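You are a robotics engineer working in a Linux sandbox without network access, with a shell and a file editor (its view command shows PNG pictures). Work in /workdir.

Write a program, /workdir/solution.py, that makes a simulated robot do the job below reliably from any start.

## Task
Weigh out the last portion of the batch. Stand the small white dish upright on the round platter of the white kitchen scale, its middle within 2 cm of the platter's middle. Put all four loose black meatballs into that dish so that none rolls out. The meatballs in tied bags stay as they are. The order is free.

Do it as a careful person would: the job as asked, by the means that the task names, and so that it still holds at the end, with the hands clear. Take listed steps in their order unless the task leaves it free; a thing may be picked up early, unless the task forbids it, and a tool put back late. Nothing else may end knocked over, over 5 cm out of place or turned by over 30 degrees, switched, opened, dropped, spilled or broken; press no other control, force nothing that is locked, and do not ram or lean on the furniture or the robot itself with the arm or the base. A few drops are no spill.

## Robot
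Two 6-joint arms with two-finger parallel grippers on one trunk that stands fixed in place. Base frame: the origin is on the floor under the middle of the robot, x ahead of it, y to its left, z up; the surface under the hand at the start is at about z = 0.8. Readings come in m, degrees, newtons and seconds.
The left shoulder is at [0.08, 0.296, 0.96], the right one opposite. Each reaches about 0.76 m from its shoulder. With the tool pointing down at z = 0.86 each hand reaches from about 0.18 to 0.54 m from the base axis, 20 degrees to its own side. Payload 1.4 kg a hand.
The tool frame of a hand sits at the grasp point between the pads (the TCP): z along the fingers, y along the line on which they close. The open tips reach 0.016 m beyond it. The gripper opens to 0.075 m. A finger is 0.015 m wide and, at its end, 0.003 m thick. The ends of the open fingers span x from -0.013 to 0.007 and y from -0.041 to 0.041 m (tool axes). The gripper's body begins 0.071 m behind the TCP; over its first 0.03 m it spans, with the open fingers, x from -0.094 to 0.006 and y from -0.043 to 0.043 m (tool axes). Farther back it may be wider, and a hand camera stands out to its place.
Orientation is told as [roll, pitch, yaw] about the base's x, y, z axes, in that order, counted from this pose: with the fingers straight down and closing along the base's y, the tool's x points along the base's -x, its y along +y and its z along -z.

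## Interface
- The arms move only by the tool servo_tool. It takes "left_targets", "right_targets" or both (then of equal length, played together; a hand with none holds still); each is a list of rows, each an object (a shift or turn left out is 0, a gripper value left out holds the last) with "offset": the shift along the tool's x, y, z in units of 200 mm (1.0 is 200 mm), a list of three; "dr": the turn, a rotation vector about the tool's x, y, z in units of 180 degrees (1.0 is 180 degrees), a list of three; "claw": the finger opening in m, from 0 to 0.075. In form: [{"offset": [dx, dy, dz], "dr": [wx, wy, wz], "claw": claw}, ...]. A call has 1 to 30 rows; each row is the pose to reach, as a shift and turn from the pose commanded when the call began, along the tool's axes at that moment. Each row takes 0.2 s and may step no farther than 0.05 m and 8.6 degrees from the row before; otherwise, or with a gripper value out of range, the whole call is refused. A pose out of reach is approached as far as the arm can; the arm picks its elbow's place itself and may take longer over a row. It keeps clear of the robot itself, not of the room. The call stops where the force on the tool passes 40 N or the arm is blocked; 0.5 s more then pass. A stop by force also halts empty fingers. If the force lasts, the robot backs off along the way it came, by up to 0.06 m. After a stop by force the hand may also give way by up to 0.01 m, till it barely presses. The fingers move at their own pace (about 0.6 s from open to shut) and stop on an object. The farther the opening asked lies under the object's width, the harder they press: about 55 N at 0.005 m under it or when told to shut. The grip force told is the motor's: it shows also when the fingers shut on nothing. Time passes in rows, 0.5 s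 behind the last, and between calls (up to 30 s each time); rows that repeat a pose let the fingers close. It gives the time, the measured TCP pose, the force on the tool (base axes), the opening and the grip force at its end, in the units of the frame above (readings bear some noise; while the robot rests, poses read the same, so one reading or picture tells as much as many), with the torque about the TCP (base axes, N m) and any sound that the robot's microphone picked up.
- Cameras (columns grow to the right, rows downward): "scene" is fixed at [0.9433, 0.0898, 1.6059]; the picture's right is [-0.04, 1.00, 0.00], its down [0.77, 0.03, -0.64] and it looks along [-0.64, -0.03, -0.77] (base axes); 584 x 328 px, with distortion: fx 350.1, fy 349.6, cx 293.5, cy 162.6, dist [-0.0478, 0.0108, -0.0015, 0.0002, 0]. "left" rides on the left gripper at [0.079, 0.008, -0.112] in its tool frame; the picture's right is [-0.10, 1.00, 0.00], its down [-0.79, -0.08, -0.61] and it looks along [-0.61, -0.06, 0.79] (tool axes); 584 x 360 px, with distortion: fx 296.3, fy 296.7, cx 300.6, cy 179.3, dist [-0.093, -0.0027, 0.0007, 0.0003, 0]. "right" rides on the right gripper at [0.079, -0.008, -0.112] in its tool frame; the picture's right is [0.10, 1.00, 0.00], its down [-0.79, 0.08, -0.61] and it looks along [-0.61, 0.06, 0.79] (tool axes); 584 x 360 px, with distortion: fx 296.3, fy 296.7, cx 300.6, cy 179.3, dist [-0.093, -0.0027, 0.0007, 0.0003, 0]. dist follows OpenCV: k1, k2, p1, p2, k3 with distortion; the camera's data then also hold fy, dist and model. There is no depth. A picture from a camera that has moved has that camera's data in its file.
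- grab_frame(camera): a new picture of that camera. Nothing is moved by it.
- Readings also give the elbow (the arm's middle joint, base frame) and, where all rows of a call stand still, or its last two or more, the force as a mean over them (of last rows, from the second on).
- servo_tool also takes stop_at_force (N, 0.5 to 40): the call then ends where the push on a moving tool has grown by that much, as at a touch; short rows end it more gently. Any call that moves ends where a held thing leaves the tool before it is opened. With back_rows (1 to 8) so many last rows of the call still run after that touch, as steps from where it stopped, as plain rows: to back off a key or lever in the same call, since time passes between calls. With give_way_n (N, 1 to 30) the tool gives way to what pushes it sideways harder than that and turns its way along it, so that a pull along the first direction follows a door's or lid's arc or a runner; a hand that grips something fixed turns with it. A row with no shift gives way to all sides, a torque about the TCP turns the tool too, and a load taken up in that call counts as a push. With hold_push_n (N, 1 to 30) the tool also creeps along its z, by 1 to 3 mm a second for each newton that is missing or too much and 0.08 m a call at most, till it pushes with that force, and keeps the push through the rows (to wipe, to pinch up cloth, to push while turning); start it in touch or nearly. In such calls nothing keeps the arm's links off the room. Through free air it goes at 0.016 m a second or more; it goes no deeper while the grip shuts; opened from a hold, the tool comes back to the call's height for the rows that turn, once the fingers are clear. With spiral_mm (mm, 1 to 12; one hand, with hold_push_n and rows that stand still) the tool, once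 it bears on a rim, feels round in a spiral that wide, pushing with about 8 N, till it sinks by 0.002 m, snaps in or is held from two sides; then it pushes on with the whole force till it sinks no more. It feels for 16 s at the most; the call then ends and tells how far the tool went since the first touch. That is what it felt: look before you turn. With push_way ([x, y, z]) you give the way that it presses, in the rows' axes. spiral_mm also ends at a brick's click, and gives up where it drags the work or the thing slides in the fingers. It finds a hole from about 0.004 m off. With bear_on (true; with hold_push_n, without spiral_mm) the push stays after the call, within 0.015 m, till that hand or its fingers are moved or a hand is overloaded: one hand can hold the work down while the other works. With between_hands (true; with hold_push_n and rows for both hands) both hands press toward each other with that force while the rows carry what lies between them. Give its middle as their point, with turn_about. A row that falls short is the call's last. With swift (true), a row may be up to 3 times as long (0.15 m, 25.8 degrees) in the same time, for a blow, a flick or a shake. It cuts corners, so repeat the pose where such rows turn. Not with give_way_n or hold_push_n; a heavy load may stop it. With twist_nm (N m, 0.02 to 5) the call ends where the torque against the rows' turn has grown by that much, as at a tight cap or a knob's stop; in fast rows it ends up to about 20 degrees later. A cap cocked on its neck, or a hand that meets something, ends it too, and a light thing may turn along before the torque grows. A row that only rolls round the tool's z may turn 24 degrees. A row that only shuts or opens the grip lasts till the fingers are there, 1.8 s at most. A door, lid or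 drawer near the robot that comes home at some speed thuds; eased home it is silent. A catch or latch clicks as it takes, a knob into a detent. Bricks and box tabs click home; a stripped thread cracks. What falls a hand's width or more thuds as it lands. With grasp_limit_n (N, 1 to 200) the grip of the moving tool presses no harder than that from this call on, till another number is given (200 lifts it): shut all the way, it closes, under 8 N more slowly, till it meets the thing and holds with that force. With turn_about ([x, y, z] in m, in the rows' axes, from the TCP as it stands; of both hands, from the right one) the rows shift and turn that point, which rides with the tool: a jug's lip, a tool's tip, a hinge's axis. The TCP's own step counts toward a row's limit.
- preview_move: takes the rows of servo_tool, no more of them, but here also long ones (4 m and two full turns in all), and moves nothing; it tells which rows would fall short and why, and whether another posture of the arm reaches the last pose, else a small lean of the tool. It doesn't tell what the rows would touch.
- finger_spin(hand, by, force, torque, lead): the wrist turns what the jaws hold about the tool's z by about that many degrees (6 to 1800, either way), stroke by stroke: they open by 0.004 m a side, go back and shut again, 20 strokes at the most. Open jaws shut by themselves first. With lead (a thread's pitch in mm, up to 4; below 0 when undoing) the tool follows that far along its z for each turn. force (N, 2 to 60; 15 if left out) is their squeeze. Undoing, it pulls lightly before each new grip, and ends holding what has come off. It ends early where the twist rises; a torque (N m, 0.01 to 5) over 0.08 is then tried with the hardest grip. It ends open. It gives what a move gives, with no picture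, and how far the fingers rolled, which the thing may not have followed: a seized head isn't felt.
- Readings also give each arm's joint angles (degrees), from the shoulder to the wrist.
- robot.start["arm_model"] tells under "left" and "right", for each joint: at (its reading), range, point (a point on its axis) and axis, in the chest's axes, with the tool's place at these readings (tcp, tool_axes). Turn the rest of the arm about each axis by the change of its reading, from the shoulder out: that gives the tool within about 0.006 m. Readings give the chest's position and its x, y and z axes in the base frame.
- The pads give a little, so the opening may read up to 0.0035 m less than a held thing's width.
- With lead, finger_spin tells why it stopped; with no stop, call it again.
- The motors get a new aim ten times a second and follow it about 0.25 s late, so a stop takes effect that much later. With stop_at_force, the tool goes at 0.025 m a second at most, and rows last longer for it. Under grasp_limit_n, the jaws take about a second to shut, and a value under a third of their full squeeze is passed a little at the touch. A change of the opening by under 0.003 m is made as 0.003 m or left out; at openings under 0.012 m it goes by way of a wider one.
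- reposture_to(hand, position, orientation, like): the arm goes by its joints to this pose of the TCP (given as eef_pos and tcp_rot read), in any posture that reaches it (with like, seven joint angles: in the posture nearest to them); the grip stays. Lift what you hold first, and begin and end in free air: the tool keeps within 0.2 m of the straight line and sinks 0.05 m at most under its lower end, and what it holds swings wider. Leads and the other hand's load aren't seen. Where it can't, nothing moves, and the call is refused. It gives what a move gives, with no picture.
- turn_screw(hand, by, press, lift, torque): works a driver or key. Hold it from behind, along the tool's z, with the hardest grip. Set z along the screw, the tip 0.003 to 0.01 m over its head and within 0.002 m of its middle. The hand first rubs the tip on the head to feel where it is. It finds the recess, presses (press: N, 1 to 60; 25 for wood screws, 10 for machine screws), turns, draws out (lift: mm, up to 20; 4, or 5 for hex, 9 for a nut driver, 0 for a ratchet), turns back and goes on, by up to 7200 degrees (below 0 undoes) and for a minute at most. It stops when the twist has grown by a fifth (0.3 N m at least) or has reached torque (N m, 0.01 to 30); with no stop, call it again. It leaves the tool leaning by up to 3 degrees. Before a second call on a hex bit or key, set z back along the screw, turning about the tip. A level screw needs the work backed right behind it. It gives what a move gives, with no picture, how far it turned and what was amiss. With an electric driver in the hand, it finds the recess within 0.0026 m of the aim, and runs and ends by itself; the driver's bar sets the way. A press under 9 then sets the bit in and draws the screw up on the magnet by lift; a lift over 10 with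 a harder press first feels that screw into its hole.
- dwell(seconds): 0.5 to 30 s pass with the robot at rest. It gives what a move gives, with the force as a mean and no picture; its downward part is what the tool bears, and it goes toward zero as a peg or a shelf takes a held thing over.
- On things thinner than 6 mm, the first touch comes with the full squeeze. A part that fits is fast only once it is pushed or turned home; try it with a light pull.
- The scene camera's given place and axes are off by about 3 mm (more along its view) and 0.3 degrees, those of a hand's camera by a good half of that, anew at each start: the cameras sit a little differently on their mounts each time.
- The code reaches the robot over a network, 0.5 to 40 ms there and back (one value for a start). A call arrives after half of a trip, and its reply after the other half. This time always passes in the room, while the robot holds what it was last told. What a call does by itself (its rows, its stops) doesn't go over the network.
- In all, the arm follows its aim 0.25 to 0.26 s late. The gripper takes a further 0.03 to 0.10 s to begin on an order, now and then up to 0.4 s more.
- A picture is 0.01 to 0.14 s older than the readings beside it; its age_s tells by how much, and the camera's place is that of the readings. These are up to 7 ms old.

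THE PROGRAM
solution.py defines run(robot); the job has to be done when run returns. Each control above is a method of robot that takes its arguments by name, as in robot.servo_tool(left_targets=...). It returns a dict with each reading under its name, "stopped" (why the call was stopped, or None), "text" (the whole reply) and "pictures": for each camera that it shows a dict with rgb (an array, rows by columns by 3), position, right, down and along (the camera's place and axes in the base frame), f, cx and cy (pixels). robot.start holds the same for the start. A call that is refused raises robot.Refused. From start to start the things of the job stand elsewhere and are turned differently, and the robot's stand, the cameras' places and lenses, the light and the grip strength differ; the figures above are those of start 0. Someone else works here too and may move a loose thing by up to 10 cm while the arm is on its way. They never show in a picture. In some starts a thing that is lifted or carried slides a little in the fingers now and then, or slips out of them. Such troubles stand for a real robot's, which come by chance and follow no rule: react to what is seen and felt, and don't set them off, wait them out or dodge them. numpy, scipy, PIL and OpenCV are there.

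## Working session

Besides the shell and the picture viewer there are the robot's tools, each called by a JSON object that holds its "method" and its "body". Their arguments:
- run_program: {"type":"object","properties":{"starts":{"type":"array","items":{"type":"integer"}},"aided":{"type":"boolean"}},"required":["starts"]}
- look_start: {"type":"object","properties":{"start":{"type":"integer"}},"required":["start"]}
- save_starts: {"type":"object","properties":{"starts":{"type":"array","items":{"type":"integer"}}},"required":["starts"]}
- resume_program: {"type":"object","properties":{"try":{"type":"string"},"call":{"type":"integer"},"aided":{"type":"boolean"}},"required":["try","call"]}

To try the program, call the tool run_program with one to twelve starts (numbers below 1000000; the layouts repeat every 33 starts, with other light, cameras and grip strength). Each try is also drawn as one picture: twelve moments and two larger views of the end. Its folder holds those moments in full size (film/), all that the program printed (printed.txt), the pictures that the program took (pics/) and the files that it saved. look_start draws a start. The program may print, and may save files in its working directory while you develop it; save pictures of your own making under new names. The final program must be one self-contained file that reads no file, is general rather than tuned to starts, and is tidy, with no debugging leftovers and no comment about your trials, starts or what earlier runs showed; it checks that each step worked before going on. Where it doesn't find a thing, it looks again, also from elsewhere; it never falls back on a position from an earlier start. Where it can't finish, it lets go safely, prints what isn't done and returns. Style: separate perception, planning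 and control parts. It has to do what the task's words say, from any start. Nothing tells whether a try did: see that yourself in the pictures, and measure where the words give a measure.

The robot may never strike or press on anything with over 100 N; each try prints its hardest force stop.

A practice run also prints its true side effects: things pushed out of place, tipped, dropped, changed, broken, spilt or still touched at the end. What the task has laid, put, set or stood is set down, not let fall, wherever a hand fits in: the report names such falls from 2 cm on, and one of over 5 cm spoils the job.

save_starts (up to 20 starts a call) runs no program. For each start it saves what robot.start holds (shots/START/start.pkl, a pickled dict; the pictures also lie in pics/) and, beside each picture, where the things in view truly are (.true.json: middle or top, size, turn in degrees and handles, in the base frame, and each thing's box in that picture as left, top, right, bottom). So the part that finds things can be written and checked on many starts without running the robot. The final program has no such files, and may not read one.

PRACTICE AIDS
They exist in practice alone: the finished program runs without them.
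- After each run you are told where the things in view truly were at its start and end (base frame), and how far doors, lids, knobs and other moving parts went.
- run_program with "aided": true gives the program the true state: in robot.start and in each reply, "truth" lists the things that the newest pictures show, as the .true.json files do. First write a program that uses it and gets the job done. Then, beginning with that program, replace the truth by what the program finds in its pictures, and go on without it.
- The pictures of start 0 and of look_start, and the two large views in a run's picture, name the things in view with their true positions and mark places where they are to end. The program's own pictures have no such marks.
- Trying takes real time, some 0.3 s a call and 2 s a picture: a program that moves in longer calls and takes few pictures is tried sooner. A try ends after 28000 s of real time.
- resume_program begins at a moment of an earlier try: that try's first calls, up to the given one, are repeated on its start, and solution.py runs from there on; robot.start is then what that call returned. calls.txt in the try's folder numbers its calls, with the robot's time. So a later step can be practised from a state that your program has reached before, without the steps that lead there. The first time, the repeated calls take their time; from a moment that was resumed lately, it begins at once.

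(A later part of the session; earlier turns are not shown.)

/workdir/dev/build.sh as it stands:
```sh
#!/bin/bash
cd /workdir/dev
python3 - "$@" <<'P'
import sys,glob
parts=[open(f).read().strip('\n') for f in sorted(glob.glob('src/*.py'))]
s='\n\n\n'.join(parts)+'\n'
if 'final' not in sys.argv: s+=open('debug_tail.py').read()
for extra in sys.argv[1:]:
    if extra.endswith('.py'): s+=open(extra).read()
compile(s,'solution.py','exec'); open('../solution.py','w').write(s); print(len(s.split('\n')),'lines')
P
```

```bash
cd /workdir/dev; cat src/c_eyes.py src/d_planning.py
```

```text
SHADOW_DEPTH = 0.27


def level_distance(points, place):
    return np.linalg.norm((points - place[:3])[..., :2], axis=-1)


def tray_spots(estimate):
    """A grid of the centres that a ball can have in the tray."""
    spots = ground_grid(TABLE + TRAY_FLOOR + BALL_RADIUS).reshape(-1, 3)
    return spots[box_distance(to_local(estimate['tray'], spots), TRAY_OPENING) < -0.018]


def stray_spots(estimate):
    """A grid of the centres that a ball can have on the table or the scale, within reach and off the keys."""
    spots = ground_grid(TABLE + BALL_RADIUS).reshape(-1, 3)
    spots = spots[(level_distance(spots, estimate.kinematics.points[0]) < REACH)
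                  & (level_distance(spots, estimate['dish']) > DISH_RADIUS + 0.004)
                  & (box_distance(to_local(estimate['tray'], spots), TRAY_OPENING) > 0.005)]
    on_scale = to_local(estimate['scale'], spots)
    spots[box_distance(on_scale - [SCALE_OFFSET, 0, 0], SCALE_BOX) < -0.005, 2] += SCALE_HEIGHT
    spots[level_distance(spots, estimate['scale']) < PLATTER_RADIUS, 2] = TABLE + PLATTER_HEIGHT + BALL_RADIUS
    return spots[box_distance(on_scale - [KEYS_OFFSET, 0, 0], KEYS_BOX) > 0]


def ball_outlines(camera, centres, radius, count=20):
    return centres[:, None] + radius * ring(count) @ np.swapaxes(camera.facing(centres), 1, 2)


def ball_scores(estimate, camera, spots):
    """How much of a sharp outline of a ball's size each spot has, less what is light within it."""
    outlines = ball_outlines(camera, spots, BALL_RADIUS)
    visible = estimate.in_sight(camera, outlines)
    centres = camera.project(spots)[:, None]
    spokes = camera.project(outlines) - centres
    ways, gradient, votes = unit(spokes), camera.gradient(1.0), 0
    for share in np.linspace(0.8, 1.2, 7):
        slopes = sample(gradient, centres + share * spokes)
        outward = (slopes * ways).sum(-1) - np.abs(slopes[..., 0] * ways[..., 1] - slopes[..., 1] * ways[..., 0])
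        votes = np.maximum(votes, np.tanh(outward / 0.07) * (1 - 5 * (share - 1) ** 2))
    core = np.median(sample(camera.light, centres + 0.4 * spokes), axis=1, keepdims=True)
    light = np.clip((sample(camera.light, centres + 0.7 * spokes) - core - 0.25) / 0.3, 0, 1)
    return ((votes - 1.5 * light) * visible).sum(1) / np.maximum(visible.sum(1), 14)


def peaks(spots, scores, least):
    """The centres of the balls that these scores tell of, the clearest first."""
    found = []
    while scores.max(initial=0) > least:
        distances = np.linalg.norm(spots - spots[scores.argmax()], axis=1)
        weights = np.maximum(scores - 0.85 * scores.max(), 0) * (distances < 0.006)
        found.append(weights @ spots / weights.sum())
        scores = scores * (distances > 1.5 * BALL_RADIUS)
    return found


def dark_spots(estimate, camera, spots):
    """Those of these spots that are in sight and as dark as a ball."""
    spots = spots[estimate.in_sight(camera, spots)]
    cores = np.median(sample(camera.light, camera.project(ball_outlines(camera, spots, 0.5 * BALL_RADIUS, 8))), axis=1)
    return spots[cores < np.percentile(camera.light, 90) - 0.65]


def find_balls(estimate, camera, spots, least):
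    """The centres of the balls that stand out dark from a light ground at these spots."""
    spots = dark_spots(estimate, camera, spots)
    return peaks(spots, ball_scores(estimate, camera, spots), least)


def find_new_balls(estimate, camera, earlier, spots, least):
    """The centres of the balls at these spots, on any ground, that weren't there in the camera's earlier picture."""
    def change(points):
        return sample(camera.light, camera.project(points)) - sample(earlier.light, earlier.project(points))

    spots = dark_spots(estimate, camera, spots[(np.abs(change(spots)) > least) & earlier.sees(spots)])
    inside = change(np.hstack([ball_outlines(camera, spots, share * BALL_RADIUS, 8) for share in (0.3, 0.65)]))
    around = change(ball_outlines(camera, spots, 1.4 * BALL_RADIUS))
    sign = np.sign(inside.mean(1, keepdims=True))
    scores = np.percentile(sign * inside, 25, axis=1) - np.maximum(np.percentile(sign * around, 80, axis=1), 0)
    return peaks(spots, scores - SHADOW_DEPTH * (sign[:, 0] < 0), least)


def without_doubles(balls):
    kept = []
    for ball in balls:
        if all(np.linalg.norm(ball - other) > 1.5 * BALL_RADIUS for other in kept):
            kept.append(ball)
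    return kept


def find_balls_in_dish(estimate, camera, most):
    """The centres, in the dish's frame, of at most so many balls that best cover what is dark inside the dish.

    The dish grows darker as it fills, and a ball's dark part lies below its centre, since its top is glossy.
    """
    dish, grid = estimate['dish'], ground_grid(0.0, ((-0.05, 0.051),) * 2).reshape(-1, 3)
    radii = np.linalg.norm(grid, axis=1)
    mouth = to_base(dish, grid[radii < DISH_RADIUS - 0.004] + DISH_HEIGHT * UP)
    mouth = mouth[camera.sees(mouth)]
    if not len(mouth):
        return NO_POINTS
    inside = sample(camera.light, camera.project(mouth))
    rim = np.percentile(sample(camera.light, camera.project(to_base(dish, DISH_RADIUS * ring(60) + DISH_HEIGHT * UP))), 70)
    dark = np.clip((0.7 * rim + 0.3 * inside.mean() - 0.45 - inside) / 0.2, -0.6, 1)
    spots = grid[radii < 0.0255] + (DISH_FLOOR + BALL_RADIUS) * UP
    rays, offsets = unit(mouth - camera.position), to_base(dish, spots - 0.004 * UP) - camera.position
    covers = ((offsets ** 2).sum(1)[:, None] - (offsets @ rays.T) ** 2 < (1.02 * BALL_RADIUS) ** 2).astype(float)
    apart = np.linalg.norm(spots[:, None] - spots, axis=-1) > 1.9 * BALL_RADIUS
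    price = 0.22 * np.pi * (BALL_RADIUS / GRID_STEP) ** 2

    def with_best_added(chosen):
        return chosen + [np.where(apart[chosen].all(0), covers @ (dark * ~covers[chosen].any(0)), -np.inf).argmax()]

    trials = [[]]
    for count, first in itertools.product(range(1, most + 1), np.flatnonzero(covers @ dark > 0)[::5]):
        chosen = [first]
        for _ in range(2 * count):
            chosen = with_best_added(chosen[1:] if len(chosen) == count else chosen)
        trials.append(chosen)
    return spots[max(trials, key=lambda chosen: dark @ covers[chosen].any(0) - price * len(chosen))]


def cover_hand(view, tcp, axes, opening):
    """Leave the gripper out of its own camera's picture."""
    body = np.array([(x, y, z) for x in (-0.094, 0.0065) for y in (-0.055, 0.055) for z in (-0.064, -0.09)])
    for levels in (FINGER[:3, 0], FINGER[2:, 0]):
        for finger in finger_points(opening, levels):
            view.cover(finger.reshape(-1, 3) @ axes.T + tcp, 5)
    view.cover(body @ axes.T + tcp, 5)


# A picture's placed camera, the things that fit the picture, and those that are in its sight but don't fit.
Sight = namedtuple('Sight', 'camera seen missed')


class Eyes:
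    """Takes pictures and keeps the estimate up to date with them."""

    FITS = {'scale': 0.45, 'tray': 0.36, 'dish': 0.45, 'ball': 0.48}
    GOOD_FIT = 0.6
    BALL_IN_TRAY, BALL_ELSEWHERE, NEW_BALL = 0.48, 0.85, 0.15

    def __init__(self, robot, arm, other_arm):
        self.robot, self.arm, self.other_arm = robot, arm, other_arm
        self.estimate = Estimate(arm.kinematics)
        view, (tcp, tool) = View(robot.start['pictures']['left']), arm.kinematics.forward(arm.joints)
        self.mount = (view.position - tcp) @ tool, tool.T @ view.axes

    def take(self, camera, hidden):
        """A new picture in which the robot is covered, and with it these points of the tool frame."""
        picture = self.robot.grab_frame(camera=camera)['pictures'][camera]
        if camera == 'scene':
            view = View(picture)
            self.estimate.loosen('scene', Estimate.DRIFT['scene'])
            for part in (arm_parts(self.estimate.arm(), self.arm.joints, self.arm.opening)
                         + arm_parts(self.other_arm.kinematics, self.other_arm.joints, FULLY_OPEN)):
                self.estimate.camera(view).cover(part, 3)
            return view
        view = View(picture, self.arm.joints).placed(*self.mount)
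        self.estimate.loosen('arm', Estimate.DRIFT['arm'])
        if self.arm.opening > FULLY_OPEN - 0.0005:
            fitted, fits = self.estimate.fitted(view, ['fingers'])
            if fits.get('fingers', 0) > 0.7:
                self.estimate = fitted
        tcp, axes = self.estimate.arm().forward(view.joints)
        cover_hand(self.estimate.camera(view), tcp, axes, self.arm.opening)
        self.estimate.camera(view).cover(hidden @ axes.T + tcp, 8)
        return view

    def fit(self, view, names):
        """The estimate after a picture, and how well the things fit. Where they fit badly, the arm may have jolted."""
        fitted, fits = self.estimate.fitted(view, names)
        if view.joints is not None and min(fits.values(), default=1) < self.GOOD_FIT:
            jolted = copy.deepcopy(self.estimate)
            jolted.loosen('arm', Estimate.JOLT)
            refitted, refits = jolted.fitted(view, names)
            if sum(refits.get(name, 0) - fits[name] for name in fits) > 0.15:
                return refitted, refits
        return fitted, fits

    def track(self, view):
        """Correct the estimate by the things that fit the picture; give those and the ones that don't fit."""
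        names, missed = sorted(self.estimate.known), set()
        while names:
            fitted, fits = self.fit(view, names)
            worst = min(fits, key=lambda name: fits[name] - self.FITS[name], default=None)
            if worst is None or fits[worst] >= self.FITS[worst]:
                self.estimate = fitted
                return set(fits), missed
            names.remove(worst)
            missed.add(worst)
        return set(), missed

    def search(self, view, name):
        """Look for a thing all over the table, and forget it if it isn't found."""
        camera = self.estimate.camera(view)
        self.estimate.known.discard(name)
        if name != 'dish':
            score, pose = search_outline(camera, name, range(-180, 180, 4) if name == 'scale' else range(-90, 90, 3))
        elif 'scale' in self.estimate.known:
            def from_scale(grid):
                return box_distance(to_local(self.estimate['scale'], grid) - [SCALE_OFFSET, 0, 0], SCALE_BOX)
            score, pose = max(search_dish(camera, TABLE, lambda grid: from_scale(grid) > 0.02),
                              search_dish(camera, TABLE + PLATTER_HEIGHT, lambda grid: from_scale(grid) < 0),
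                              key=lambda pair: pair[0])
        else:
            return
        if score > {'scale': 0.45, 'tray': 0.33, 'dish': 0.65}[name]:
            self.estimate.place(name, pose)

    def look(self, camera, search=False, hidden=NO_POINTS):
        """Take a picture and learn from it. With search, things that are unknown or have moved are sought."""
        view = self.take(camera, hidden)
        self.estimate.loosen('dish', Estimate.DRIFT['dish'])
        before = copy.deepcopy(self.estimate)
        seen, missed = self.track(view)
        wanted = [name for name in ('scale', 'tray', 'dish')
                  if name not in self.estimate.known or (name in missed and camera == 'scene')]
        if search and wanted:
            self.estimate = before
            for name in wanted:
                self.search(view, name)
            seen, missed = self.track(view)
            self.estimate.known -= missed & set(wanted)
        return Sight(self.estimate.camera(view), seen, missed)

    def balls_in_tray(self, sight):
        return find_balls(self.estimate, sight.camera, tray_spots(self.estimate), self.BALL_IN_TRAY)

    def strays(self, scene, hand, earlier):
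        """Balls outside the tray and the dish: new ones since an earlier sight of the scene, or else plain ones."""
        spots = stray_spots(self.estimate)
        found = earlier and find_new_balls(self.estimate, scene.camera, earlier.camera, spots, self.NEW_BALL)
        return found or find_balls(self.estimate, hand.camera, spots, self.BALL_ELSEWHERE)

    def balls_in_dish(self, sight, most):
        return find_balls_in_dish(self.estimate, sight.camera, most)


# ====================================================================== planning

# A pose of the tool at a thing: the TCP's offset from the thing, the tool's axes, the way from there
# to where the approach begins, and the opening that the fingers have room for.
Grip = namedtuple('Grip', 'offset axes retreat opening')


class Setback(Exception):
    """A step can't be done or didn't work."""


class Slip(Setback):
    """The fingers have lost what they were to hold."""


class Obstacles:
    """The things that the hand and its load have to keep clear of."""

    def __init__(self, estimate, loose=(), served=(), without=()):
        self.poses = {name: estimate[name] for name in estimate.known - {'ball', *without}}
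        self.balls = [(ball, BALL_RADIUS - 0.002) for ball in loose] + [(ball, BALL_RADIUS) for ball in served]

    def distance(self, points):
        """Signed distances of points from the things. The table and the loose balls count as a little farther."""
        z = points[..., 2]
        gaps = [z - TABLE + 0.002, np.maximum(SIDE_LIMIT - points[..., 1], z - SIDE_HEIGHT)]
        if 'tray' in self.poses:
            local = to_local(self.poses['tray'], points)
            inset = -box_distance(local, TRAY_BOX)
            gaps.append(self.from_section(inset, local[..., 2], TRAY_SECTION))
        if 'dish' in self.poses:
            local = to_local(self.poses['dish'], points)
            radius = np.linalg.norm(local[..., :2], axis=-1)
            gaps.append(self.from_section(radius, local[..., 2], DISH_SECTION) - DISH_WALL / 2)
        if 'scale' in self.poses:
            local = to_local(self.poses['scale'], points)
            gaps.append(np.maximum(box_distance(local - [SCALE_OFFSET, 0, 0], SCALE_BOX), local[..., 2] - PLATTER_HEIGHT))
        gaps += [np.linalg.norm(points - ball, axis=-1) - radius for ball, radius in self.balls]
        return np.min(gaps, 0)

    @staticmethod
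    def from_section(across, z, section):
        beneath = z < np.interp(across, *section.T, left=-1, right=-1)
        return section_distance(across, z, section) * np.where(beneath, -1, 1)

    def room(self, tcps, axes, points):
        """The least distance of points in the tool frame from the things, for each tool pose."""
        return self.distance(points @ np.swapaxes(axes, 1, 2) + tcps[:, None]).min(1)


def combinations(*ranges):
    return [values.ravel() for values in np.meshgrid(*ranges, indexing='ij')]


def angle_between(axes, other):
    return np.degrees(np.linalg.norm(rotvec_of(axes @ other.T), axis=-1))


def ball_points():
    return BALL_RADIUS * unit(np.array([way for way in itertools.product((-1.0, 0.0, 1.0), repeat=3) if any(way)]))


def dish_points():
    profile = [(0.022, 0.0), *(DISH_SECTION[1:] + [DISH_WALL / 2, 0])]
    return np.vstack([radius * ring(12) + z * UP for radius, z in profile])


def from_right_to_left(balls):
    return sorted(balls, key=lambda ball: np.arctan2(ball[1], ball[0]))


def serving_spots(served):
    """Spots for the next ball in the dish's frame, and costs that grow as they leave less room for four in a ring."""
    spots = 0.02 * ring(24) + (DISH_FLOOR + BALL_RADIUS) * UP
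    gaps = np.linalg.norm(spots[:, None] - served, axis=-1)
    misfits = [sum((np.roll(gaps[:, i], 6 * corner) for i, corner in enumerate(corners)), np.zeros(len(spots)))
               for corners in itertools.permutations((1, 2, 3), len(served))]
    lifts = np.sqrt(np.maximum((2 * BALL_RADIUS) ** 2 - gaps ** 2, 0)).max(1, initial=0)
    return spots, lifts, 300 * np.min(misfits, 0) + 300 * lifts


class Planner:
    """Plans from the arm's present joint angles, with the arm and the things as they are now estimated."""

    def __init__(self, kinematics, joints, obstacles):
        self.kinematics, self.joints, self.obstacles = kinematics, joints, obstacles
        self.tcp, self.axes = kinematics.forward(joints)

    def choose(self, thing, offsets, axes, retreats, costs, opening, wanted=0.007, least=-0.002):
        """The cost and the best of these grips. What is lacking of the wanted room adds steeply to the costs."""
        costs = costs + 0.012 * angle_between(axes, self.axes)
        points, best = hand_points(opening), (np.inf, None)
        for batch in np.array_split(np.argsort(costs), len(costs) // 150 + 1):
            if costs[batch[0]] >= best[0]:
                break
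            usable = np.ones(len(batch), bool)
            for share in (0, 1):
                q, reached = self.kinematics.inverse(thing + offsets[batch] + share * retreats[batch], axes[batch])
                usable &= reached & self.kinematics.at_ease(q)
            batch = batch[usable]
            if len(batch):
                room = np.min([self.obstacles.room(thing + offsets[batch] + share * retreats[batch], axes[batch], points)
                               for share in (0, 0.15, 0.35, 0.65)], 0)
                lacking = 1000 * np.maximum(wanted - room, 0)
                totals = np.where(room > least, costs[batch] + 0.7 * lacking + 0.3 * lacking ** 2, np.inf)
                i = batch[totals.argmin()]
                best = min(best, (totals.min(), Grip(offsets[i], axes[i], retreats[i], opening)), key=lambda pair: pair[0])
        return best

    @staticmethod
    def best_of(choices, purpose):
        cost, grip = min(choices, key=lambda pair: pair[0])
        if np.isinf(cost):
            raise Setback(f'no room or reach to {purpose}')
        return grip

    def orientations(self, place, headings, pitches, leans):
        """Axes of the tool at a place, and a cost that grows as they depart from straight down."""
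        heading, pitch, lean = combinations(headings, pitches, leans)
        costs = 0.005 * np.abs(heading) + 0.04 * np.abs(pitch) + 0.08 * np.abs(lean)
        return tool_axes(self.kinematics.heading(place) + heading, pitch, lean), costs

    def lookout(self, place, distance):
        """Joint angles at which the hand's camera has a clear view of a place."""
        axes, costs = self.orientations(place, (-30, 0, 30), range(0, 60, 4), (0,))
        offsets = -axes @ [0.15 * distance, 0, distance]
        grip = self.best_of([self.choose(place, offsets, axes, 0 * offsets, costs, FULLY_OPEN, 0.03, 0.02)], 'look')
        return self.joints_at(place + grip.offset, grip.axes)

    def take_ball(self, ball):
        axes, costs = self.orientations(ball, range(-90, 91, 10), range(-15, 51, 3), (-12, -6, 0, 6, 12))
        retreats = -axes[..., 2] * (0.062 / -axes[:, 2, 2])[:, None]
        options = [(BALL_GRIP, 0.044, 0.0), (BALL_GRIP, 0.038, 1.5), (BALL_GRIP + [0.002, 0, 0.001], 0.038, 2.5)]
        return self.best_of([self.choose(ball, -axes @ point, axes, retreats, costs + extra, opening)
                             for point, opening, extra in options], 'take a meatball')

    def serve_ball(self, dish, served, held, width):
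        """Where and how to let go of a ball that is held at this point of the tool: low, and going round the dish."""
        spots, lifts, crowding = serving_spots(served)
        crowding -= 100 * spots @ turn_about(2, 45 - 90 * len(served)) @ self.bearing(dish[:3])[0]
        axes, costs = self.orientations(dish[:3], range(-90, 91, 15), range(0, 51, 6), (-24, -12, 0, 12, 24))
        which, drop, way = combinations(np.argsort(crowding)[:8], np.linspace(0.006, 0.018, 5), range(len(axes)))
        drop = np.maximum(drop, lifts[which] + 0.001)
        centres = to_base(dish, spots[which]) + drop[:, None] * UP
        retreats = 0.045 * unit(UP - 1.5 * axes[way, :, 2])
        choice = self.choose(dish[:3], centres - dish[:3] - axes[way] @ held, axes[way], retreats,
                             0.6 * costs[way] + crowding[which] + 450 * drop, width + 0.008, 0.0055)
        return self.best_of([choice], 'set the meatball into the dish')

    def take_dish(self, dish, goal):
        """A pinch on the rim, with the fingers along the wall, that also lets the dish be set down at the goal."""
        azimuth, spin = combinations(range(0, 360, 5), (-90, 90))
        around = turn_about(2, azimuth)
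        axes = around @ turn_about(1, RIM_SLOPE) @ turn_about(2, spin) @ DOWN_POSE
        offsets = around @ RIM_POINT - axes @ RIM_GRIP
        outward = turn(-10 * self.bearing(goal)[1])
        q, reached = self.kinematics.inverse(goal + offsets @ outward.T, outward @ axes)
        reached &= self.kinematics.at_ease(q)
        costs = np.array([0.0 if reached[spin == way].any() else 20.0 for way in spin])
        tilt = axes_of(np.append(dish[:5], 0))
        axes, offsets = tilt @ axes, offsets @ tilt.T
        costs += 0.02 * np.abs(self.kinematics.inverse(dish[:3] + offsets, axes)[0][:, 5])
        retreats = -0.06 * axes[..., 2]
        return self.best_of([self.choose(dish[:3], offsets, axes, retreats, costs + extra, opening, 0.005, -0.005)
                             for opening, extra in ((0.028, 0.0), (0.02, 1.5), (0.014, 4.0))], 'take the dish')

    def set_dish(self, goal, dish):
        """The tool's pose that stands the held dish, now at this pose, on the goal, as level as the reach allows."""
        outward, sideways = self.bearing(goal)
        yaw, tilt, short = combinations(range(0, 360, 6), (0, 3, 6, 9, 12), (0.0, 0.004, 0.008))
        level = turn(-tilt[:, None] * sideways) @ turn_about(2, yaw) @ axes_of(dish).T
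        feet = DISH_SECTION[1, 0] * np.sin(np.radians(tilt))[:, None] * UP - short[:, None] * outward
        axes, offsets = level @ self.axes, feet + level @ (self.tcp - dish[:3])
        retreats = np.tile(0.025 * UP - 0.012 * outward, (len(axes), 1))
        return self.best_of([self.choose(goal, offsets, axes, retreats, 0.7 * tilt + 700 * short, 0.02, 0.004)],
                            'set the dish down')

    def bearing(self, place):
        """The level directions away from the shoulder, and to the left of that, at a place."""
        return turn_about(2, self.kinematics.heading(place)).T[:2]

    def joints_at(self, tcp, axes):
        q, reached = self.kinematics.inverse(tcp, axes)
        if not np.all(reached):
            raise Setback('a pose is out of reach')
        return q

    def line(self, tcp, most_swing=8):
        """A joint path along a straight line, on which the fingers swing outward as far as the reach calls for."""
        shares = np.linspace(0, 1, 7)[1:, None]
        tcps, sideways = self.tcp + shares * (tcp - self.tcp), self.bearing(self.tcp)[1]
        for swing in range(0, most_swing + 1, 2):
            q, reached = self.kinematics.inverse(tcps, turn(-swing * shares * sideways) @ self.axes)
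            if reached.all():
                return q
        raise Setback('a pose is out of reach')

    def rise(self, shift):
        """A joint path upward: a straight one, or else by the shoulder alone."""
        try:
            return self.line(self.tcp + shift, 28)
        except Setback:
            return np.array([self.joints - shift[2] / 0.008 * SHOULDER])

    def transit(self, goal, points):
        """A joint path to the goal, arched by the shoulder no more than it takes to clear the things."""
        shares = np.linspace(0, 1, 21)[:, None]
        paths = [self.joints + shares * (goal - self.joints) - arch * np.sin(np.pi * shares) ** 0.6 * SHOULDER
                 for arch in (0, 2, 4, 6, 9, 12, 16, 22)]
        for path in paths:
            room = self.obstacles.room(*self.kinematics.forward(path), points)
            if np.all(room >= np.minimum(0.018, np.interp(shares[:, 0], (0, 1), room[[0, -1]])) - 0.002):
                return path[1:]
        raise Setback('no clear path')
```

```bash
cd /workdir/dev; cat src/e_control.py src/f_job.py; cat debug_tail.py
```

```text
# ======================================================================= control

class Arm:
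    """Moves an arm along joint paths.

    A joint trails its command by its play, so the command leads the aim by that much; at a reversal
    the lead changes over gradually. What the joints still miss their aim by is learned as a bias,
    which holds through short moves.
    """

    PLAY = np.array([0.18, 0.78, 0.27, 0.35, 0.25, 0.27])
    LEAD_RATE = np.array([4.0, 2.0, 1.5, 1.5, 4.0, 4.0])
    BIAS_GAIN = 0.65
    LEAST_STEP = 0.003
    TOUCH, PINCH, NO_LIMIT = 0.35, 0.95, 200
    SQUEEZE_DOUBT = 0.8

    def __init__(self, robot, hand):
        self.robot, self.hand = robot, hand
        self.kinematics = Kinematics(robot.start, hand)
        self.read(robot.start)
        self.start_afresh()

    def start_afresh(self):
        self.aim, self.lead, self.bias = self.joints, np.zeros(6), np.zeros(6)

    def read(self, reply):
        self.joints = np.array(reply[f'{self.hand}_joint angles'])[self.kinematics.used]
        self.opening, self.squeeze = reply[f'{self.hand}_opening'], reply[f'{self.hand}_grip_force']

    def send(self, rows, **options):
        try:
            reply = self.robot.servo_tool(**{f'{self.hand}_targets': rows}, **options)
        except self.robot.Refused as refusal:
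            raise Setback(f'a move was refused ({refusal})') from refusal
        self.read(reply)
        return reply

    def move(self, commands):
        """Go through these commands, of which the first is the present one."""
        tcps, axes = self.kinematics.forward(commands)
        reply = self.send([{'offset': (shift / 0.2).tolist(), 'dr': (twist / np.pi).tolist()}
                           for shift, twist in zip((tcps[1:] - tcps[0]) @ axes[0], rotvec_of(axes[0].T @ axes[1:]))])
        if reply['stopped'] or 'out of reach' in reply['text']:
            self.start_afresh()
            raise (Slip if 'left the tool' in reply['text'] else Setback)(reply['stopped'] or 'a row was out of reach')

    def rows_along(self, commands, step):
        """Commands at even steps along these, the first and the last included."""
        tcps, axes = self.kinematics.forward(commands)
        turned = np.degrees(np.linalg.norm(rotvec_of(axes[1:] @ np.swapaxes(axes[:-1], 1, 2)), axis=1))
        lengths = np.maximum(np.linalg.norm(np.diff(tcps, axis=0), axis=1) / step, turned / 5.5)
        marks = np.append(0, np.cumsum(lengths + 1e-6))
        times = np.append(np.linspace(0, marks[-1], int(marks[-1]) + 2), marks[-1])
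        return np.stack([np.interp(times, marks, column) for column in commands.T], -1)

    def follow(self, path, step, blocked=False):
        """Go along a joint path in rows no longer than step. A miss that came from being blocked fades out."""
        kept = np.clip(1.5 - np.abs(path - self.joints).max(1, keepdims=True) / 16, 0, 1)
        if blocked:
            kept *= np.linspace(0.8, 0, len(path))[:, None]
        biases = kept * (self.bias + self.BIAS_GAIN * (self.aim - self.bias - self.joints))
        commands = [self.aim + self.lead]
        for aim, share in itertools.product(path + biases, (0.25, 1.0)):
            change = share * (aim - self.aim)
            self.aim, self.lead = self.aim + change, np.clip(self.lead + self.LEAD_RATE * change, -self.PLAY, self.PLAY)
            commands.append(self.aim + self.lead)
        self.bias = biases[-1]
        rows = self.rows_along(np.array(commands), step)
        try:
            for first in range(0, len(rows) - 1, 30):
                self.move(rows[first:first + 31])
        except Slip:
            if not self.grips():
                raise
            self.follow(path[np.abs(path - self.joints).max(1).argmin():], step)
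        if np.linalg.norm(np.subtract(*self.kinematics.forward(np.array([path[-1], self.joints]))[0])) > 0.025:
            raise Setback('the hand did not arrive')

    def set_fingers(self, opening):
        self.send([{'claw': float(opening)}], grasp_limit_n=self.NO_LIMIT)

    def shut(self, force):
        """Close the fingers on a hard thing with no more than this force, and let them settle."""
        self.send([{'claw': 0.0}], grasp_limit_n=force)
        self.read(self.robot.dwell(seconds=0.7))

    def mean_squeeze(self, *limits):
        """The grip force, averaged over as many readings as it takes to tell it from these limits."""
        readings = [self.squeeze]
        while len(readings) < 2 or (len(readings) < 8 and self.SQUEEZE_DOUBT / np.sqrt(len(readings))
                                    > np.abs(np.mean(readings) - limits).min() / np.clip(max(readings), 0.25, 1)):
            self.read(self.robot.dwell(seconds=0.5))
            readings.append(self.squeeze)
        return np.mean(readings)

    def grips(self):
        """Whether the fingers press on something."""
        return self.squeeze > 2 * self.TOUCH or self.mean_squeeze(self.TOUCH) > 0.75 * self.TOUCH

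    def pinch(self, widest, narrowest):
        """Take a soft thing of about such a width lightly, and tell whether it was there.

        The fingers overshoot if they close any farther once they touch. So every try is their one
        least step from just clear of the thing, and a try that comes out too loose is begun anew.
        """
        wide = widest + self.LEAST_STEP
        while wide > narrowest + self.LEAST_STEP:
            self.set_fingers(wide)
            for _ in range(2):
                self.set_fingers(self.opening - 0.85 * self.LEAST_STEP)
            squeeze = self.mean_squeeze(self.TOUCH, self.PINCH)
            if squeeze > self.PINCH:
                return True
            wide = min(self.opening + (0.005 if squeeze > self.TOUCH else 0.004), wide - 0.0006)
        return False
# =========================================================================== job

# A thing in the fingers: its points, its origin and its upright in the tool frame, and where it was taken.
Load = namedtuple('Load', 'name points origin upright home')


class Job:
    """Looks, does the next step, checks it, and repeats."""

    STEP_LIMIT = 12
    DISH_FORCE = 30

    def __init__(self, robot):
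        self.arm, self.other_arm = Arm(robot, 'left'), Arm(robot, 'right')
        self.eyes = Eyes(robot, self.arm, self.other_arm)
        self.load = None
        self.loose, self.served = [], NO_POINTS
        self.tidy_scene = None
        self.delivered = self.setbacks = 0

    @property
    def estimate(self):
        return self.eyes.estimate

    def planner(self, without=()):
        served = to_base(self.estimate['dish'], self.served)
        if self.holds('dish'):
            served, without = NO_POINTS, ['dish']
        return Planner(self.estimate.arm(), self.arm.joints, Obstacles(self.estimate, self.loose, served, without))

    def tool(self):
        return self.estimate.arm().forward(self.arm.joints)

    def holds(self, name):
        return self.load is not None and self.load.name == name

    # ---- moves

    def travel(self, goal):
        points = np.vstack([hand_points(self.arm.opening), self.load.points if self.load else NO_POINTS])
        self.arm.follow(self.planner().transit(goal, points), 0.016 if self.load else 0.028)

    def hover(self, thing, grip):
        self.travel(self.planner().joints_at(thing + grip.offset + grip.retreat, grip.axes))

    def slide(self, thing, grip, share):
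        """Go along the grip's approach till that share of it is left."""
        self.arm.follow(self.planner().line(thing + grip.offset + share * grip.retreat), 0.008)

    def land(self, thing, grip):
        """Go to the end of the grip's approach in short steps, as long as they gain ground; give what is still missing."""
        left, miss = 0.009, np.inf
        for _ in range(5):
            self.slide(thing, grip, left / np.linalg.norm(grip.retreat))
            before, miss = miss, np.linalg.norm(thing + grip.offset - self.tool()[0])
            if miss < 0.003 or miss > before - 0.001:
                break
            left = max(miss - 0.013, 0.0)
        return miss

    def rise(self, height, way=UP, blocked=False):
        self.arm.follow(self.planner().rise(height * way), 0.01, blocked)

    def open_to(self, opening):
        if abs(opening - self.arm.opening) > 0.003:
            self.arm.set_fingers(opening)

    def park_other_arm(self):
        planner = Planner(self.other_arm.kinematics, self.other_arm.joints, Obstacles(self.estimate))
        lifted = planner.rise(max(PARKING[2] - planner.tcp[2], 0.01) * UP)
        self.other_arm.follow(np.array([*lifted, planner.joints_at(PARKING, tool_axes(-25, 0))]), 0.03)

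    # ---- looking

    def lookouts(self):
        yield np.array([0.36, 0.15, TABLE]), 0.22
        for name, along, distance in (('dish', 0, 0.1), ('tray', -0.09, 0.15)):
            if name in self.estimate.known:
                yield to_base(self.estimate[name], np.array([along, 0, 0.02])), distance
        for x, y in ((0.45, -0.08), (0.3, 0.34), (0.3, 0.0), (0.5, 0.3)):
            yield np.array([x, y, TABLE]), 0.22

    def survey(self):
        """Look from one place after another till the things are found and every ball is accounted for."""
        self.estimate.known.discard('ball')
        in_tray, counted = [], False
        for place, distance in self.lookouts():
            self.travel(self.planner().lookout(place, distance))
            self.open_to(FULLY_OPEN)
            scene, hand = (self.eyes.look(camera, search=True) for camera in ('scene', 'left'))
            if not self.estimate.known >= {'scale', 'tray', 'dish'}:
                continue
            in_tray = without_doubles(in_tray + self.eyes.balls_in_tray(scene) + self.eyes.balls_in_tray(hand))
            self.loose = from_right_to_left(in_tray)
            if not counted:
                self.served, counted = self.eyes.balls_in_dish(scene, BALL_COUNT - len(in_tray)), True
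            missing = BALL_COUNT - len(in_tray) - min(len(self.served), self.delivered)
            if missing <= 0:
                self.tidy_scene = scene
                return
            strays = self.eyes.strays(scene, hand, self.tidy_scene)
            if strays:
                self.loose = strays[:missing] + self.loose
                return
        if not counted:
            raise Setback('the scale, the tray or the dish is not to be seen')
        self.delivered = len(self.served)

    def confirm(self, name):
        """Look again, and give up the step if the thing is in sight and isn't where it was."""
        missed = False
        for camera in ('left', 'scene'):
            sight = self.eyes.look(camera, hidden=self.load.points if self.holds('ball') else NO_POINTS)
            if name in sight.seen:
                return
            missed |= name in sight.missed
        if missed:
            raise Setback(f'the {name} is not where it was')

    def platter(self):
        return to_base(self.estimate['scale'], PLATTER_HEIGHT * UP)

    def dish_is_placed(self, slack):
        offset = self.estimate['dish'][:3] - self.platter()
        return np.linalg.norm(offset[:2]) < slack and abs(offset[2]) < 0.01

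    # ---- taking a thing

    def reach_for(self, name, plan):
        """Bring the open fingers round a thing, and look at it twice on the way."""
        grip = plan()
        self.open_to(grip.opening)
        self.hover(self.estimate[name][:3], grip)
        self.confirm(name)
        grip = plan()
        self.open_to(grip.opening)
        self.hover(self.estimate[name][:3], grip)
        self.slide(self.estimate[name][:3], grip, 0.42)
        self.confirm(name)
        if self.land(self.estimate[name][:3], grip) > 0.006:
            raise Setback(f'something is in the way of the fingers at the {name}')
        return grip

    def note_load(self, name, points, home):
        """Note how a thing with these points of its own lies in the fingers."""
        (tcp, axes), pose = self.tool(), self.estimate[name]
        self.load = Load(name, (to_base(pose, points) - tcp) @ axes, (pose[:3] - tcp) @ axes, axes_of(pose)[:, 2] @ axes, home)

    def load_origin(self):
        tcp, axes = self.tool()
        return tcp + axes @ self.load.origin

    def let_go(self, opening):
        self.load = None
        self.arm.set_fingers(opening)

    # ---- the dish

    def take_dish(self):
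        grip = self.reach_for('dish', lambda: self.planner(['dish']).take_dish(self.estimate['dish'], self.platter()))
        self.arm.shut(self.DISH_FORCE)
        if self.arm.opening > 0.0065:
            self.arm.set_fingers(0.018)
            self.slide(self.estimate['dish'][:3], grip, 0.06)
            self.arm.shut(self.DISH_FORCE)
        self.note_load('dish', dish_points(), self.estimate['dish'][:3])
        self.rise(0.025)
        self.measure_dish_in_hand()

    def measure_dish_in_hand(self):
        tilt = np.cross(UP, self.tool()[1] @ self.load.upright)
        tilt = unit(tilt) * np.degrees(np.arcsin(np.linalg.norm(tilt)))
        self.estimate.place('dish', np.array([*self.load_origin(), *tilt[:2], 0]), Estimate.IN_HAND)
        sight = self.eyes.look('left')
        if 'dish' not in sight.seen:
            raise Setback('the dish is not seen in the fingers')
        self.note_load('dish', dish_points(), self.load.home)
        if 'scale' in sight.missed:
            self.confirm('scale')

    def stand_dish(self, goal):
        """Stand the held dish on the goal, which is asked for anew after each look."""
        self.hover(goal(), self.planner().set_dish(goal(), self.estimate['dish']))
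        self.measure_dish_in_hand()
        grip = self.planner().set_dish(goal(), self.estimate['dish'])
        self.hover(goal(), grip)
        self.slide(goal(), grip, 0.4)
        if self.land(goal(), grip) > 0.012:
            raise Setback('something is in the way of the dish')
        self.estimate.place('dish', standing(*self.load_origin()[:2], goal()[2]))
        self.let_go(grip.opening)
        self.rise(0.045, -grip.axes[:, 2])

    # ---- the balls

    def take_ball(self):
        self.estimate.place('ball', standing(*self.loose.pop(self.setbacks // 2 % len(self.loose))))
        self.reach_for('ball', lambda: self.planner().take_ball(self.estimate['ball'][:3]))
        self.estimate.known.discard('ball')
        if not self.arm.pinch(0.031, 0.021):
            raise Setback('no meatball is between the fingers')
        self.note_load('ball', ball_points(), self.estimate['ball'][:3])
        self.load = self.load._replace(origin=self.load.origin * [1, 0, 1])
        self.rise(0.055)
        if not self.arm.grips():
            self.let_go(self.arm.opening + 0.012)
            raise Setback('the meatball has not come up with the fingers')

    def serve_ball(self):
        grip = self.planner().serve_ball(self.estimate['dish'], self.served[:3], self.load.origin, self.arm.opening + 0.001)
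        self.hover(self.estimate['dish'][:3], grip._replace(retreat=1.3 * grip.retreat))
        self.confirm('dish')
        self.slide(self.estimate['dish'][:3], grip, 0.5)
        self.confirm('dish')
        self.land(self.estimate['dish'][:3], grip)
        centre = to_local(self.estimate['dish'], self.load_origin())
        if np.linalg.norm(centre[:2]) > DISH_RADIUS - BALL_RADIUS or centre[2] > DISH_HEIGHT + 1.5 * BALL_RADIUS:
            raise Setback('the meatball does not get into the dish')
        self.delivered += int(self.arm.grips())
        self.let_go(grip.opening)
        self.slide(self.estimate['dish'][:3], grip, 1)

    # ---- setbacks

    def put_back(self):
        """Set the load down where it was taken."""
        home = self.load.home
        if self.holds('dish'):
            self.stand_dish(lambda: home)
            return
        grip = self.planner().take_ball(home + 0.002 * UP)
        self.hover(home, grip)
        self.slide(home, grip, 0.4)
        self.land(home + 0.002 * UP, grip)
        self.let_go(grip.opening)

    def lower_load(self):
        """Let go of the load as low as it gets where it is."""
        for _ in range(3):
            planner = self.planner()
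            points = np.vstack([hand_points(self.arm.opening), self.load.points])
            room = planner.obstacles.room(planner.tcp[None], planner.axes[None], points)[0]
            self.arm.follow(planner.line(planner.tcp - max(room - 0.002, 0) * UP), 0.008)
        self.let_go(self.arm.opening + 0.012)

    def withdraw(self):
        """Take the hand up into free air."""
        if not self.load:
            self.open_to(max(self.arm.opening, 0.02))
        self.rise(np.clip(TABLE + 0.1 - self.tool()[0][2], 0.01, 0.02 if self.holds('dish') else 0.1), blocked=True)

    def attempt(self, step):
        """Do a step, and tell whether it worked."""
        try:
            step()
            return True
        except Setback as setback:
            print(f'Setback: {setback}.')
            if isinstance(setback, Slip):
                self.load = None
            return False

    def recover(self):
        self.setbacks += 1
        self.attempt(self.withdraw)
        if self.load:
            for step in (self.put_back, self.lower_load, lambda: self.let_go(self.arm.opening + 0.012)):
                if self.load:
                    self.attempt(step)
            self.attempt(self.withdraw)

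    # ---- the whole

    def move_dish(self):
        self.take_dish()
        self.stand_dish(self.platter)

    def move_ball(self):
        self.take_ball()
        self.serve_ball()

    def next_step(self):
        if not self.dish_is_placed(0.016 if len(self.served) else 0.011):
            return self.move_dish
        return self.move_ball if self.loose else None

    def report(self):
        undone = []
        if not (self.estimate.known >= {'scale', 'dish'} and self.dish_is_placed(0.02)):
            undone.append("the dish is not seen in the middle of the scale's platter")
        if self.loose or len(self.served) < BALL_COUNT:
            undone.append(f'only {len(self.served)} of the {BALL_COUNT} meatballs are seen in the dish')
        print(f"Not done: {'; '.join(undone)}." if undone else 'Done: the dish stands on the platter with all the meatballs.')

    def run(self):
        self.attempt(self.park_other_arm)
        for steps_left in range(self.STEP_LIMIT, -1, -1):
            if self.attempt(self.survey):
                step = self.next_step()
                if step is None or not steps_left:
                    break
                if self.attempt(step):
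                    self.setbacks = 0
                    continue
            self.recover()
        self.report()


def run(robot):
    Job(robot).run()


# ---- practice-only logging
import pickle as _pk, time as _time, traceback as _tb
np.set_printoptions(precision=1, suppress=True, linewidth=200)
_LOG, _PICS, _NOW = [], [], {'t': 0, 'truth': {}}
def _say(*a): _LOG.append('%6.1f ' % _NOW['t'] + ' '.join(str(x) for x in a))
def _truth(r):
    if 'truth' in r:
        T = {}
        for t in r['truth']: T.setdefault(t['name'], []).append(t)
        _NOW['truth'] = T
def _wrap(cls, name, after=None, before=None):
    f = getattr(cls, name)
    def g(self, *a, **k):
        if before: before(self, *a, **k)
        r = f(self, *a, **k)
        if after: after(self, r, *a, **k)
        return r
    setattr(cls, name, g)
def _sent(self, r, rows, **o):
    _NOW['t'] = r['time']; _NOW['n'] = _NOW.get('n', 0) + 1
    extra = [l for l in r['text'].split('\n') if l and not l.startswith(('time', 'left_', 'right_', 'chest', 'left joints allow', 'right joints allow', 'truth'))]
    if (extra or r['stopped']) and 'claw' not in rows[0]: _say('TEXT', r['stopped'], str(extra)[:400])
    if 'claw' in rows[0]: _say('  claw %.3f -> %.4f grip %s' % (rows[0]['claw'], self.opening, r[self.hand + '_grip_force']))
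    _NOW['F'] = r[self.hand + '_contact_force']
def _moved(self, r, path, *a, **k):
    _say('  move', self.hand, self.kinematics.forward(self.joints)[0] * 1e3, 'miss', (self.kinematics.forward(self.joints)[0] - self.kinematics.forward(path[-1])[0]) * 1e3, 'F', _NOW['F'], 'open %.4f sq %.1f' % (self.opening, self.squeeze), 'sag', self.aim - self.joints)
def _landed(self, r, thing, grip):
    _say('  LANDED', (self.tool()[0] - thing - grip.offset) * 1e3, 'ang %.1f' % angle_between(self.tool()[1], grip.axes), 'F', _NOW['F'])
def _indish(self, r, sight, *a):
    _say('  in dish', np.round(r[:, :2] * 1e3).astype(int).tolist())
    for P in _PICS[-2:]:
        if P['free'] is sight.camera.free: P['balls'] += list(to_base(self.estimate['dish'], r))
def _prelook(self, camera, **k):
    _NOW['pre'] = self.estimate.arm().forward(self.arm.joints); _NOW['st'] = self.estimate.state.copy(); _NOW['fits'] = []
def _looked(self, sight, camera, **k):
    E = self.estimate; p, R = E.arm().forward(self.arm.joints); p0, R0 = _NOW['pre']
    th = ' '.join('%s%s' % (n[0], np.round((E[n][:3] - _NOW['st'][E.ROWS[n]][:3]) * 1e3, 1).tolist()) for n in ('dish', 'ball') if n in sight.seen)
    _say('LOOK #%d' % (len(_PICS)), camera, 'arm', (p - p0) * 1e3, '%.1fdeg' % np.degrees(np.linalg.norm(rotvec_of(R @ R0.T))), th, ' / '.join(' '.join('%s%.2f' % (n[0], x) for n, x in f.items()) for f in _NOW['fits'] if f), 'MISSED %s' % sight.missed if sight.missed else '')
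    _PICS.append(dict(camera=camera, picture=_NOW['pic'], q=self.arm.joints.copy(), opening=self.arm.opening, free=sight.camera.free, mount=self.mount, state=E.state.copy(), cov=E.cov.copy(), known=set(E.known), t=_NOW['t'], truth=_NOW['truth'], balls=[], step=_NOW.get('step')))
def _balls(self, r, *a):
    _say('  balls', 'strays' if len(a) > 1 else 'tray', [np.round(b * 1e3).astype(int).tolist() for b in r])
    for P in _PICS[-2:]:
        if len(a) > 1 or P['free'] is a[0].camera.free: P['balls'] += list(r)
def _planned(name):
    def f(self, g, thing, *a):
        p = np.asarray(thing)[:3] + g.offset
        room = min(self.obstacles.room((p + k * g.retreat)[None], g.axes[None], hand_points(g.opening))[0] for k in (0, .15, .35, .65))
        if name == 'serve_ball': _say('  spot', (g.offset + g.axes @ a[1]) * 1e3, 'held', a[1] * 1e3)
        _say('  plan', name, 'at', np.asarray(thing)[:3] * 1e3, 'off', g.offset * 1e3, 'tilt %.0f lean %.0f open %.0f room %.1f' % (np.degrees(np.arccos(-g.axes[2, 2])), np.degrees(np.arcsin(g.axes[2, 1])), g.opening * 1e3, room * 1e3), 'q', self.kinematics.inverse(p, g.axes)[0].round())
    return f
_wrap(Arm, 'send', _sent); _wrap(Arm, 'follow', _moved); _wrap(Job, 'land', _landed); _wrap(Eyes, 'balls_in_dish', _indish)
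_wrap(Eyes, 'look', _looked, _prelook); _wrap(Eyes, 'balls_in_tray', _balls); _wrap(Eyes, 'strays', _balls)
_wrap(Estimate, 'fitted', lambda s, r, *a: _NOW.setdefault('fits', []).append(r[1]))
for _n in ('take_ball', 'serve_ball', 'take_dish', 'set_dish'): _wrap(Planner, _n, _planned(_n))
for _n in ('survey', 'take_dish', 'stand_dish', 'take_ball', 'serve_ball', 'recover', 'put_back', 'lower_load'):
    _wrap(Job, _n, None, lambda s, *a, _n=_n, **k: (_NOW.update(step=_n), _say('==', _n, 'call', _NOW.get('n', 0))))
_wrap(Arm, 'pinch', lambda s, r, *a: _say('  PINCHED', r, '%.4f' % s.opening, 'dq', s.joints - _NOW['q0']), lambda s, *a: _NOW.update(q0=s.joints))
_wrap(Job, 'measure_dish_in_hand', lambda s, r: _say('  in hand', s.load.origin * 1e3, 'up', s.load.upright * 100, 'tilt', s.estimate['dish'][3:5], 'foot', s.estimate['dish'][:3] * 1e3))
_attempt = Job.attempt
def _attempted(self, step):
    def logged():
        try: step()
        except Setback as e:
            _say('SETBACK', e, '<', ' '.join(f.name for f in _tb.extract_tb(e.__traceback__) if f.name not in ('g', 'logged'))); raise
    return _attempt(self, logged)
Job.attempt = _attempted
_run = run
class _Robot:
    def __init__(s, robot): s.r = robot
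    def __getattr__(s, n): return getattr(s.r, n)
    def dwell(s, seconds):
        r = s.r.dwell(seconds=seconds); _NOW['n'] = _NOW.get('n', 0) + 1; _NOW['t'] = r['time']; _say('  settled %.4f grip %s' % (r['left_opening'], r['left_grip_force'])); return r
    def grab_frame(s, camera):
        r = s.r.grab_frame(camera=camera); _NOW['pic'] = r['pictures'][camera]; _NOW['n'] = _NOW.get('n', 0) + 1; _truth(r); return r
def run(robot):
    t = _time.time()
    try:
        _run(_Robot(robot))
    except BaseException:
        _say(_tb.format_exc()); raise
    finally:
        _say('real %.0f s, cpu %.0f s' % (_time.time() - t, _time.process_time()))
        open('dbg.txt', 'w').write('\n'.join(_LOG) + '\n')
        for P in _PICS: P['picture'] = dict(P['picture'], rgb=cv2.imencode('.png', P['picture']['rgb'])[1]); P['free'] = cv2.imencode('.png', P['free'])[1]
        _pk.dump(({k: v for k, v in robot.start.items() if k != 'pictures'}, _PICS), open('pics.pkl', 'wb'))
```

```bash
cd /workdir/dev; sed -i 's/STEP_LIMIT = 12/STEP_LIMIT = 20/' src/f_job.py; ./build.sh; cat t_end4.py; cat t_drift.py
```

```text
1524 lines
import glob,pickle,sys,numpy as np
FL={'010_7','010_25','057_32','090_29','090_31','080_32','081_32'}
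ids={(.029,.026):1,(.029,.023):2,(.028,.024):3,(.027,.025):4}
for pat in sys.argv[1:]:
  for d in sorted(glob.glob(f'/workdir/runs/{pat}*')):
    n=d.split('/')[-1].replace('start','')
    try: st,P=pickle.load(open(d+'/pics.pkl','rb'))
    except Exception: continue
    T=[p['truth'] for p in P if p['camera']=='scene' and len(p['truth'].get('black meatball',[]))==4 and 'dip dish' in p['truth']]
    out=[]
    for t in T:
        c=np.array(t['dip dish'][0]['centre'])
        s=''.join((str(ids[tuple(b['size'][:2])]) if np.hypot(*(np.array(b['centre'])-c)[:2])<.04 else ' abcd'[ids[tuple(b['size'][:2])]]) for b in t['black meatball'])
        if not out or s!=out[-1]: out.append(s)
    print('*' if n in FL else ' ','%-7s'%n,' '.join(out))
from show import *
for pat in sys.argv[1:]:
  for d in sorted(glob.glob(f'/workdir/runs/{pat}*')):
    st,P=pickle.load(open(d+'/pics.pkl','rb')); out=[]
    for p in P:
        T=p['truth']
        if p['step']=='survey' and p['camera']=='scene' and 'dip dish' in T and 'scale platter' in T and T['dip dish'][0]['centre'][2]>.83:
            o=np.round((np.array(T['dip dish'][0]['centre'])-T['scale platter'][0]['centre'])[:2]*1e3).astype(int).tolist(); out.append('%d,%d'%tuple(o))
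    print(d.split('/')[-1],' | '.join(out[:7]))
```

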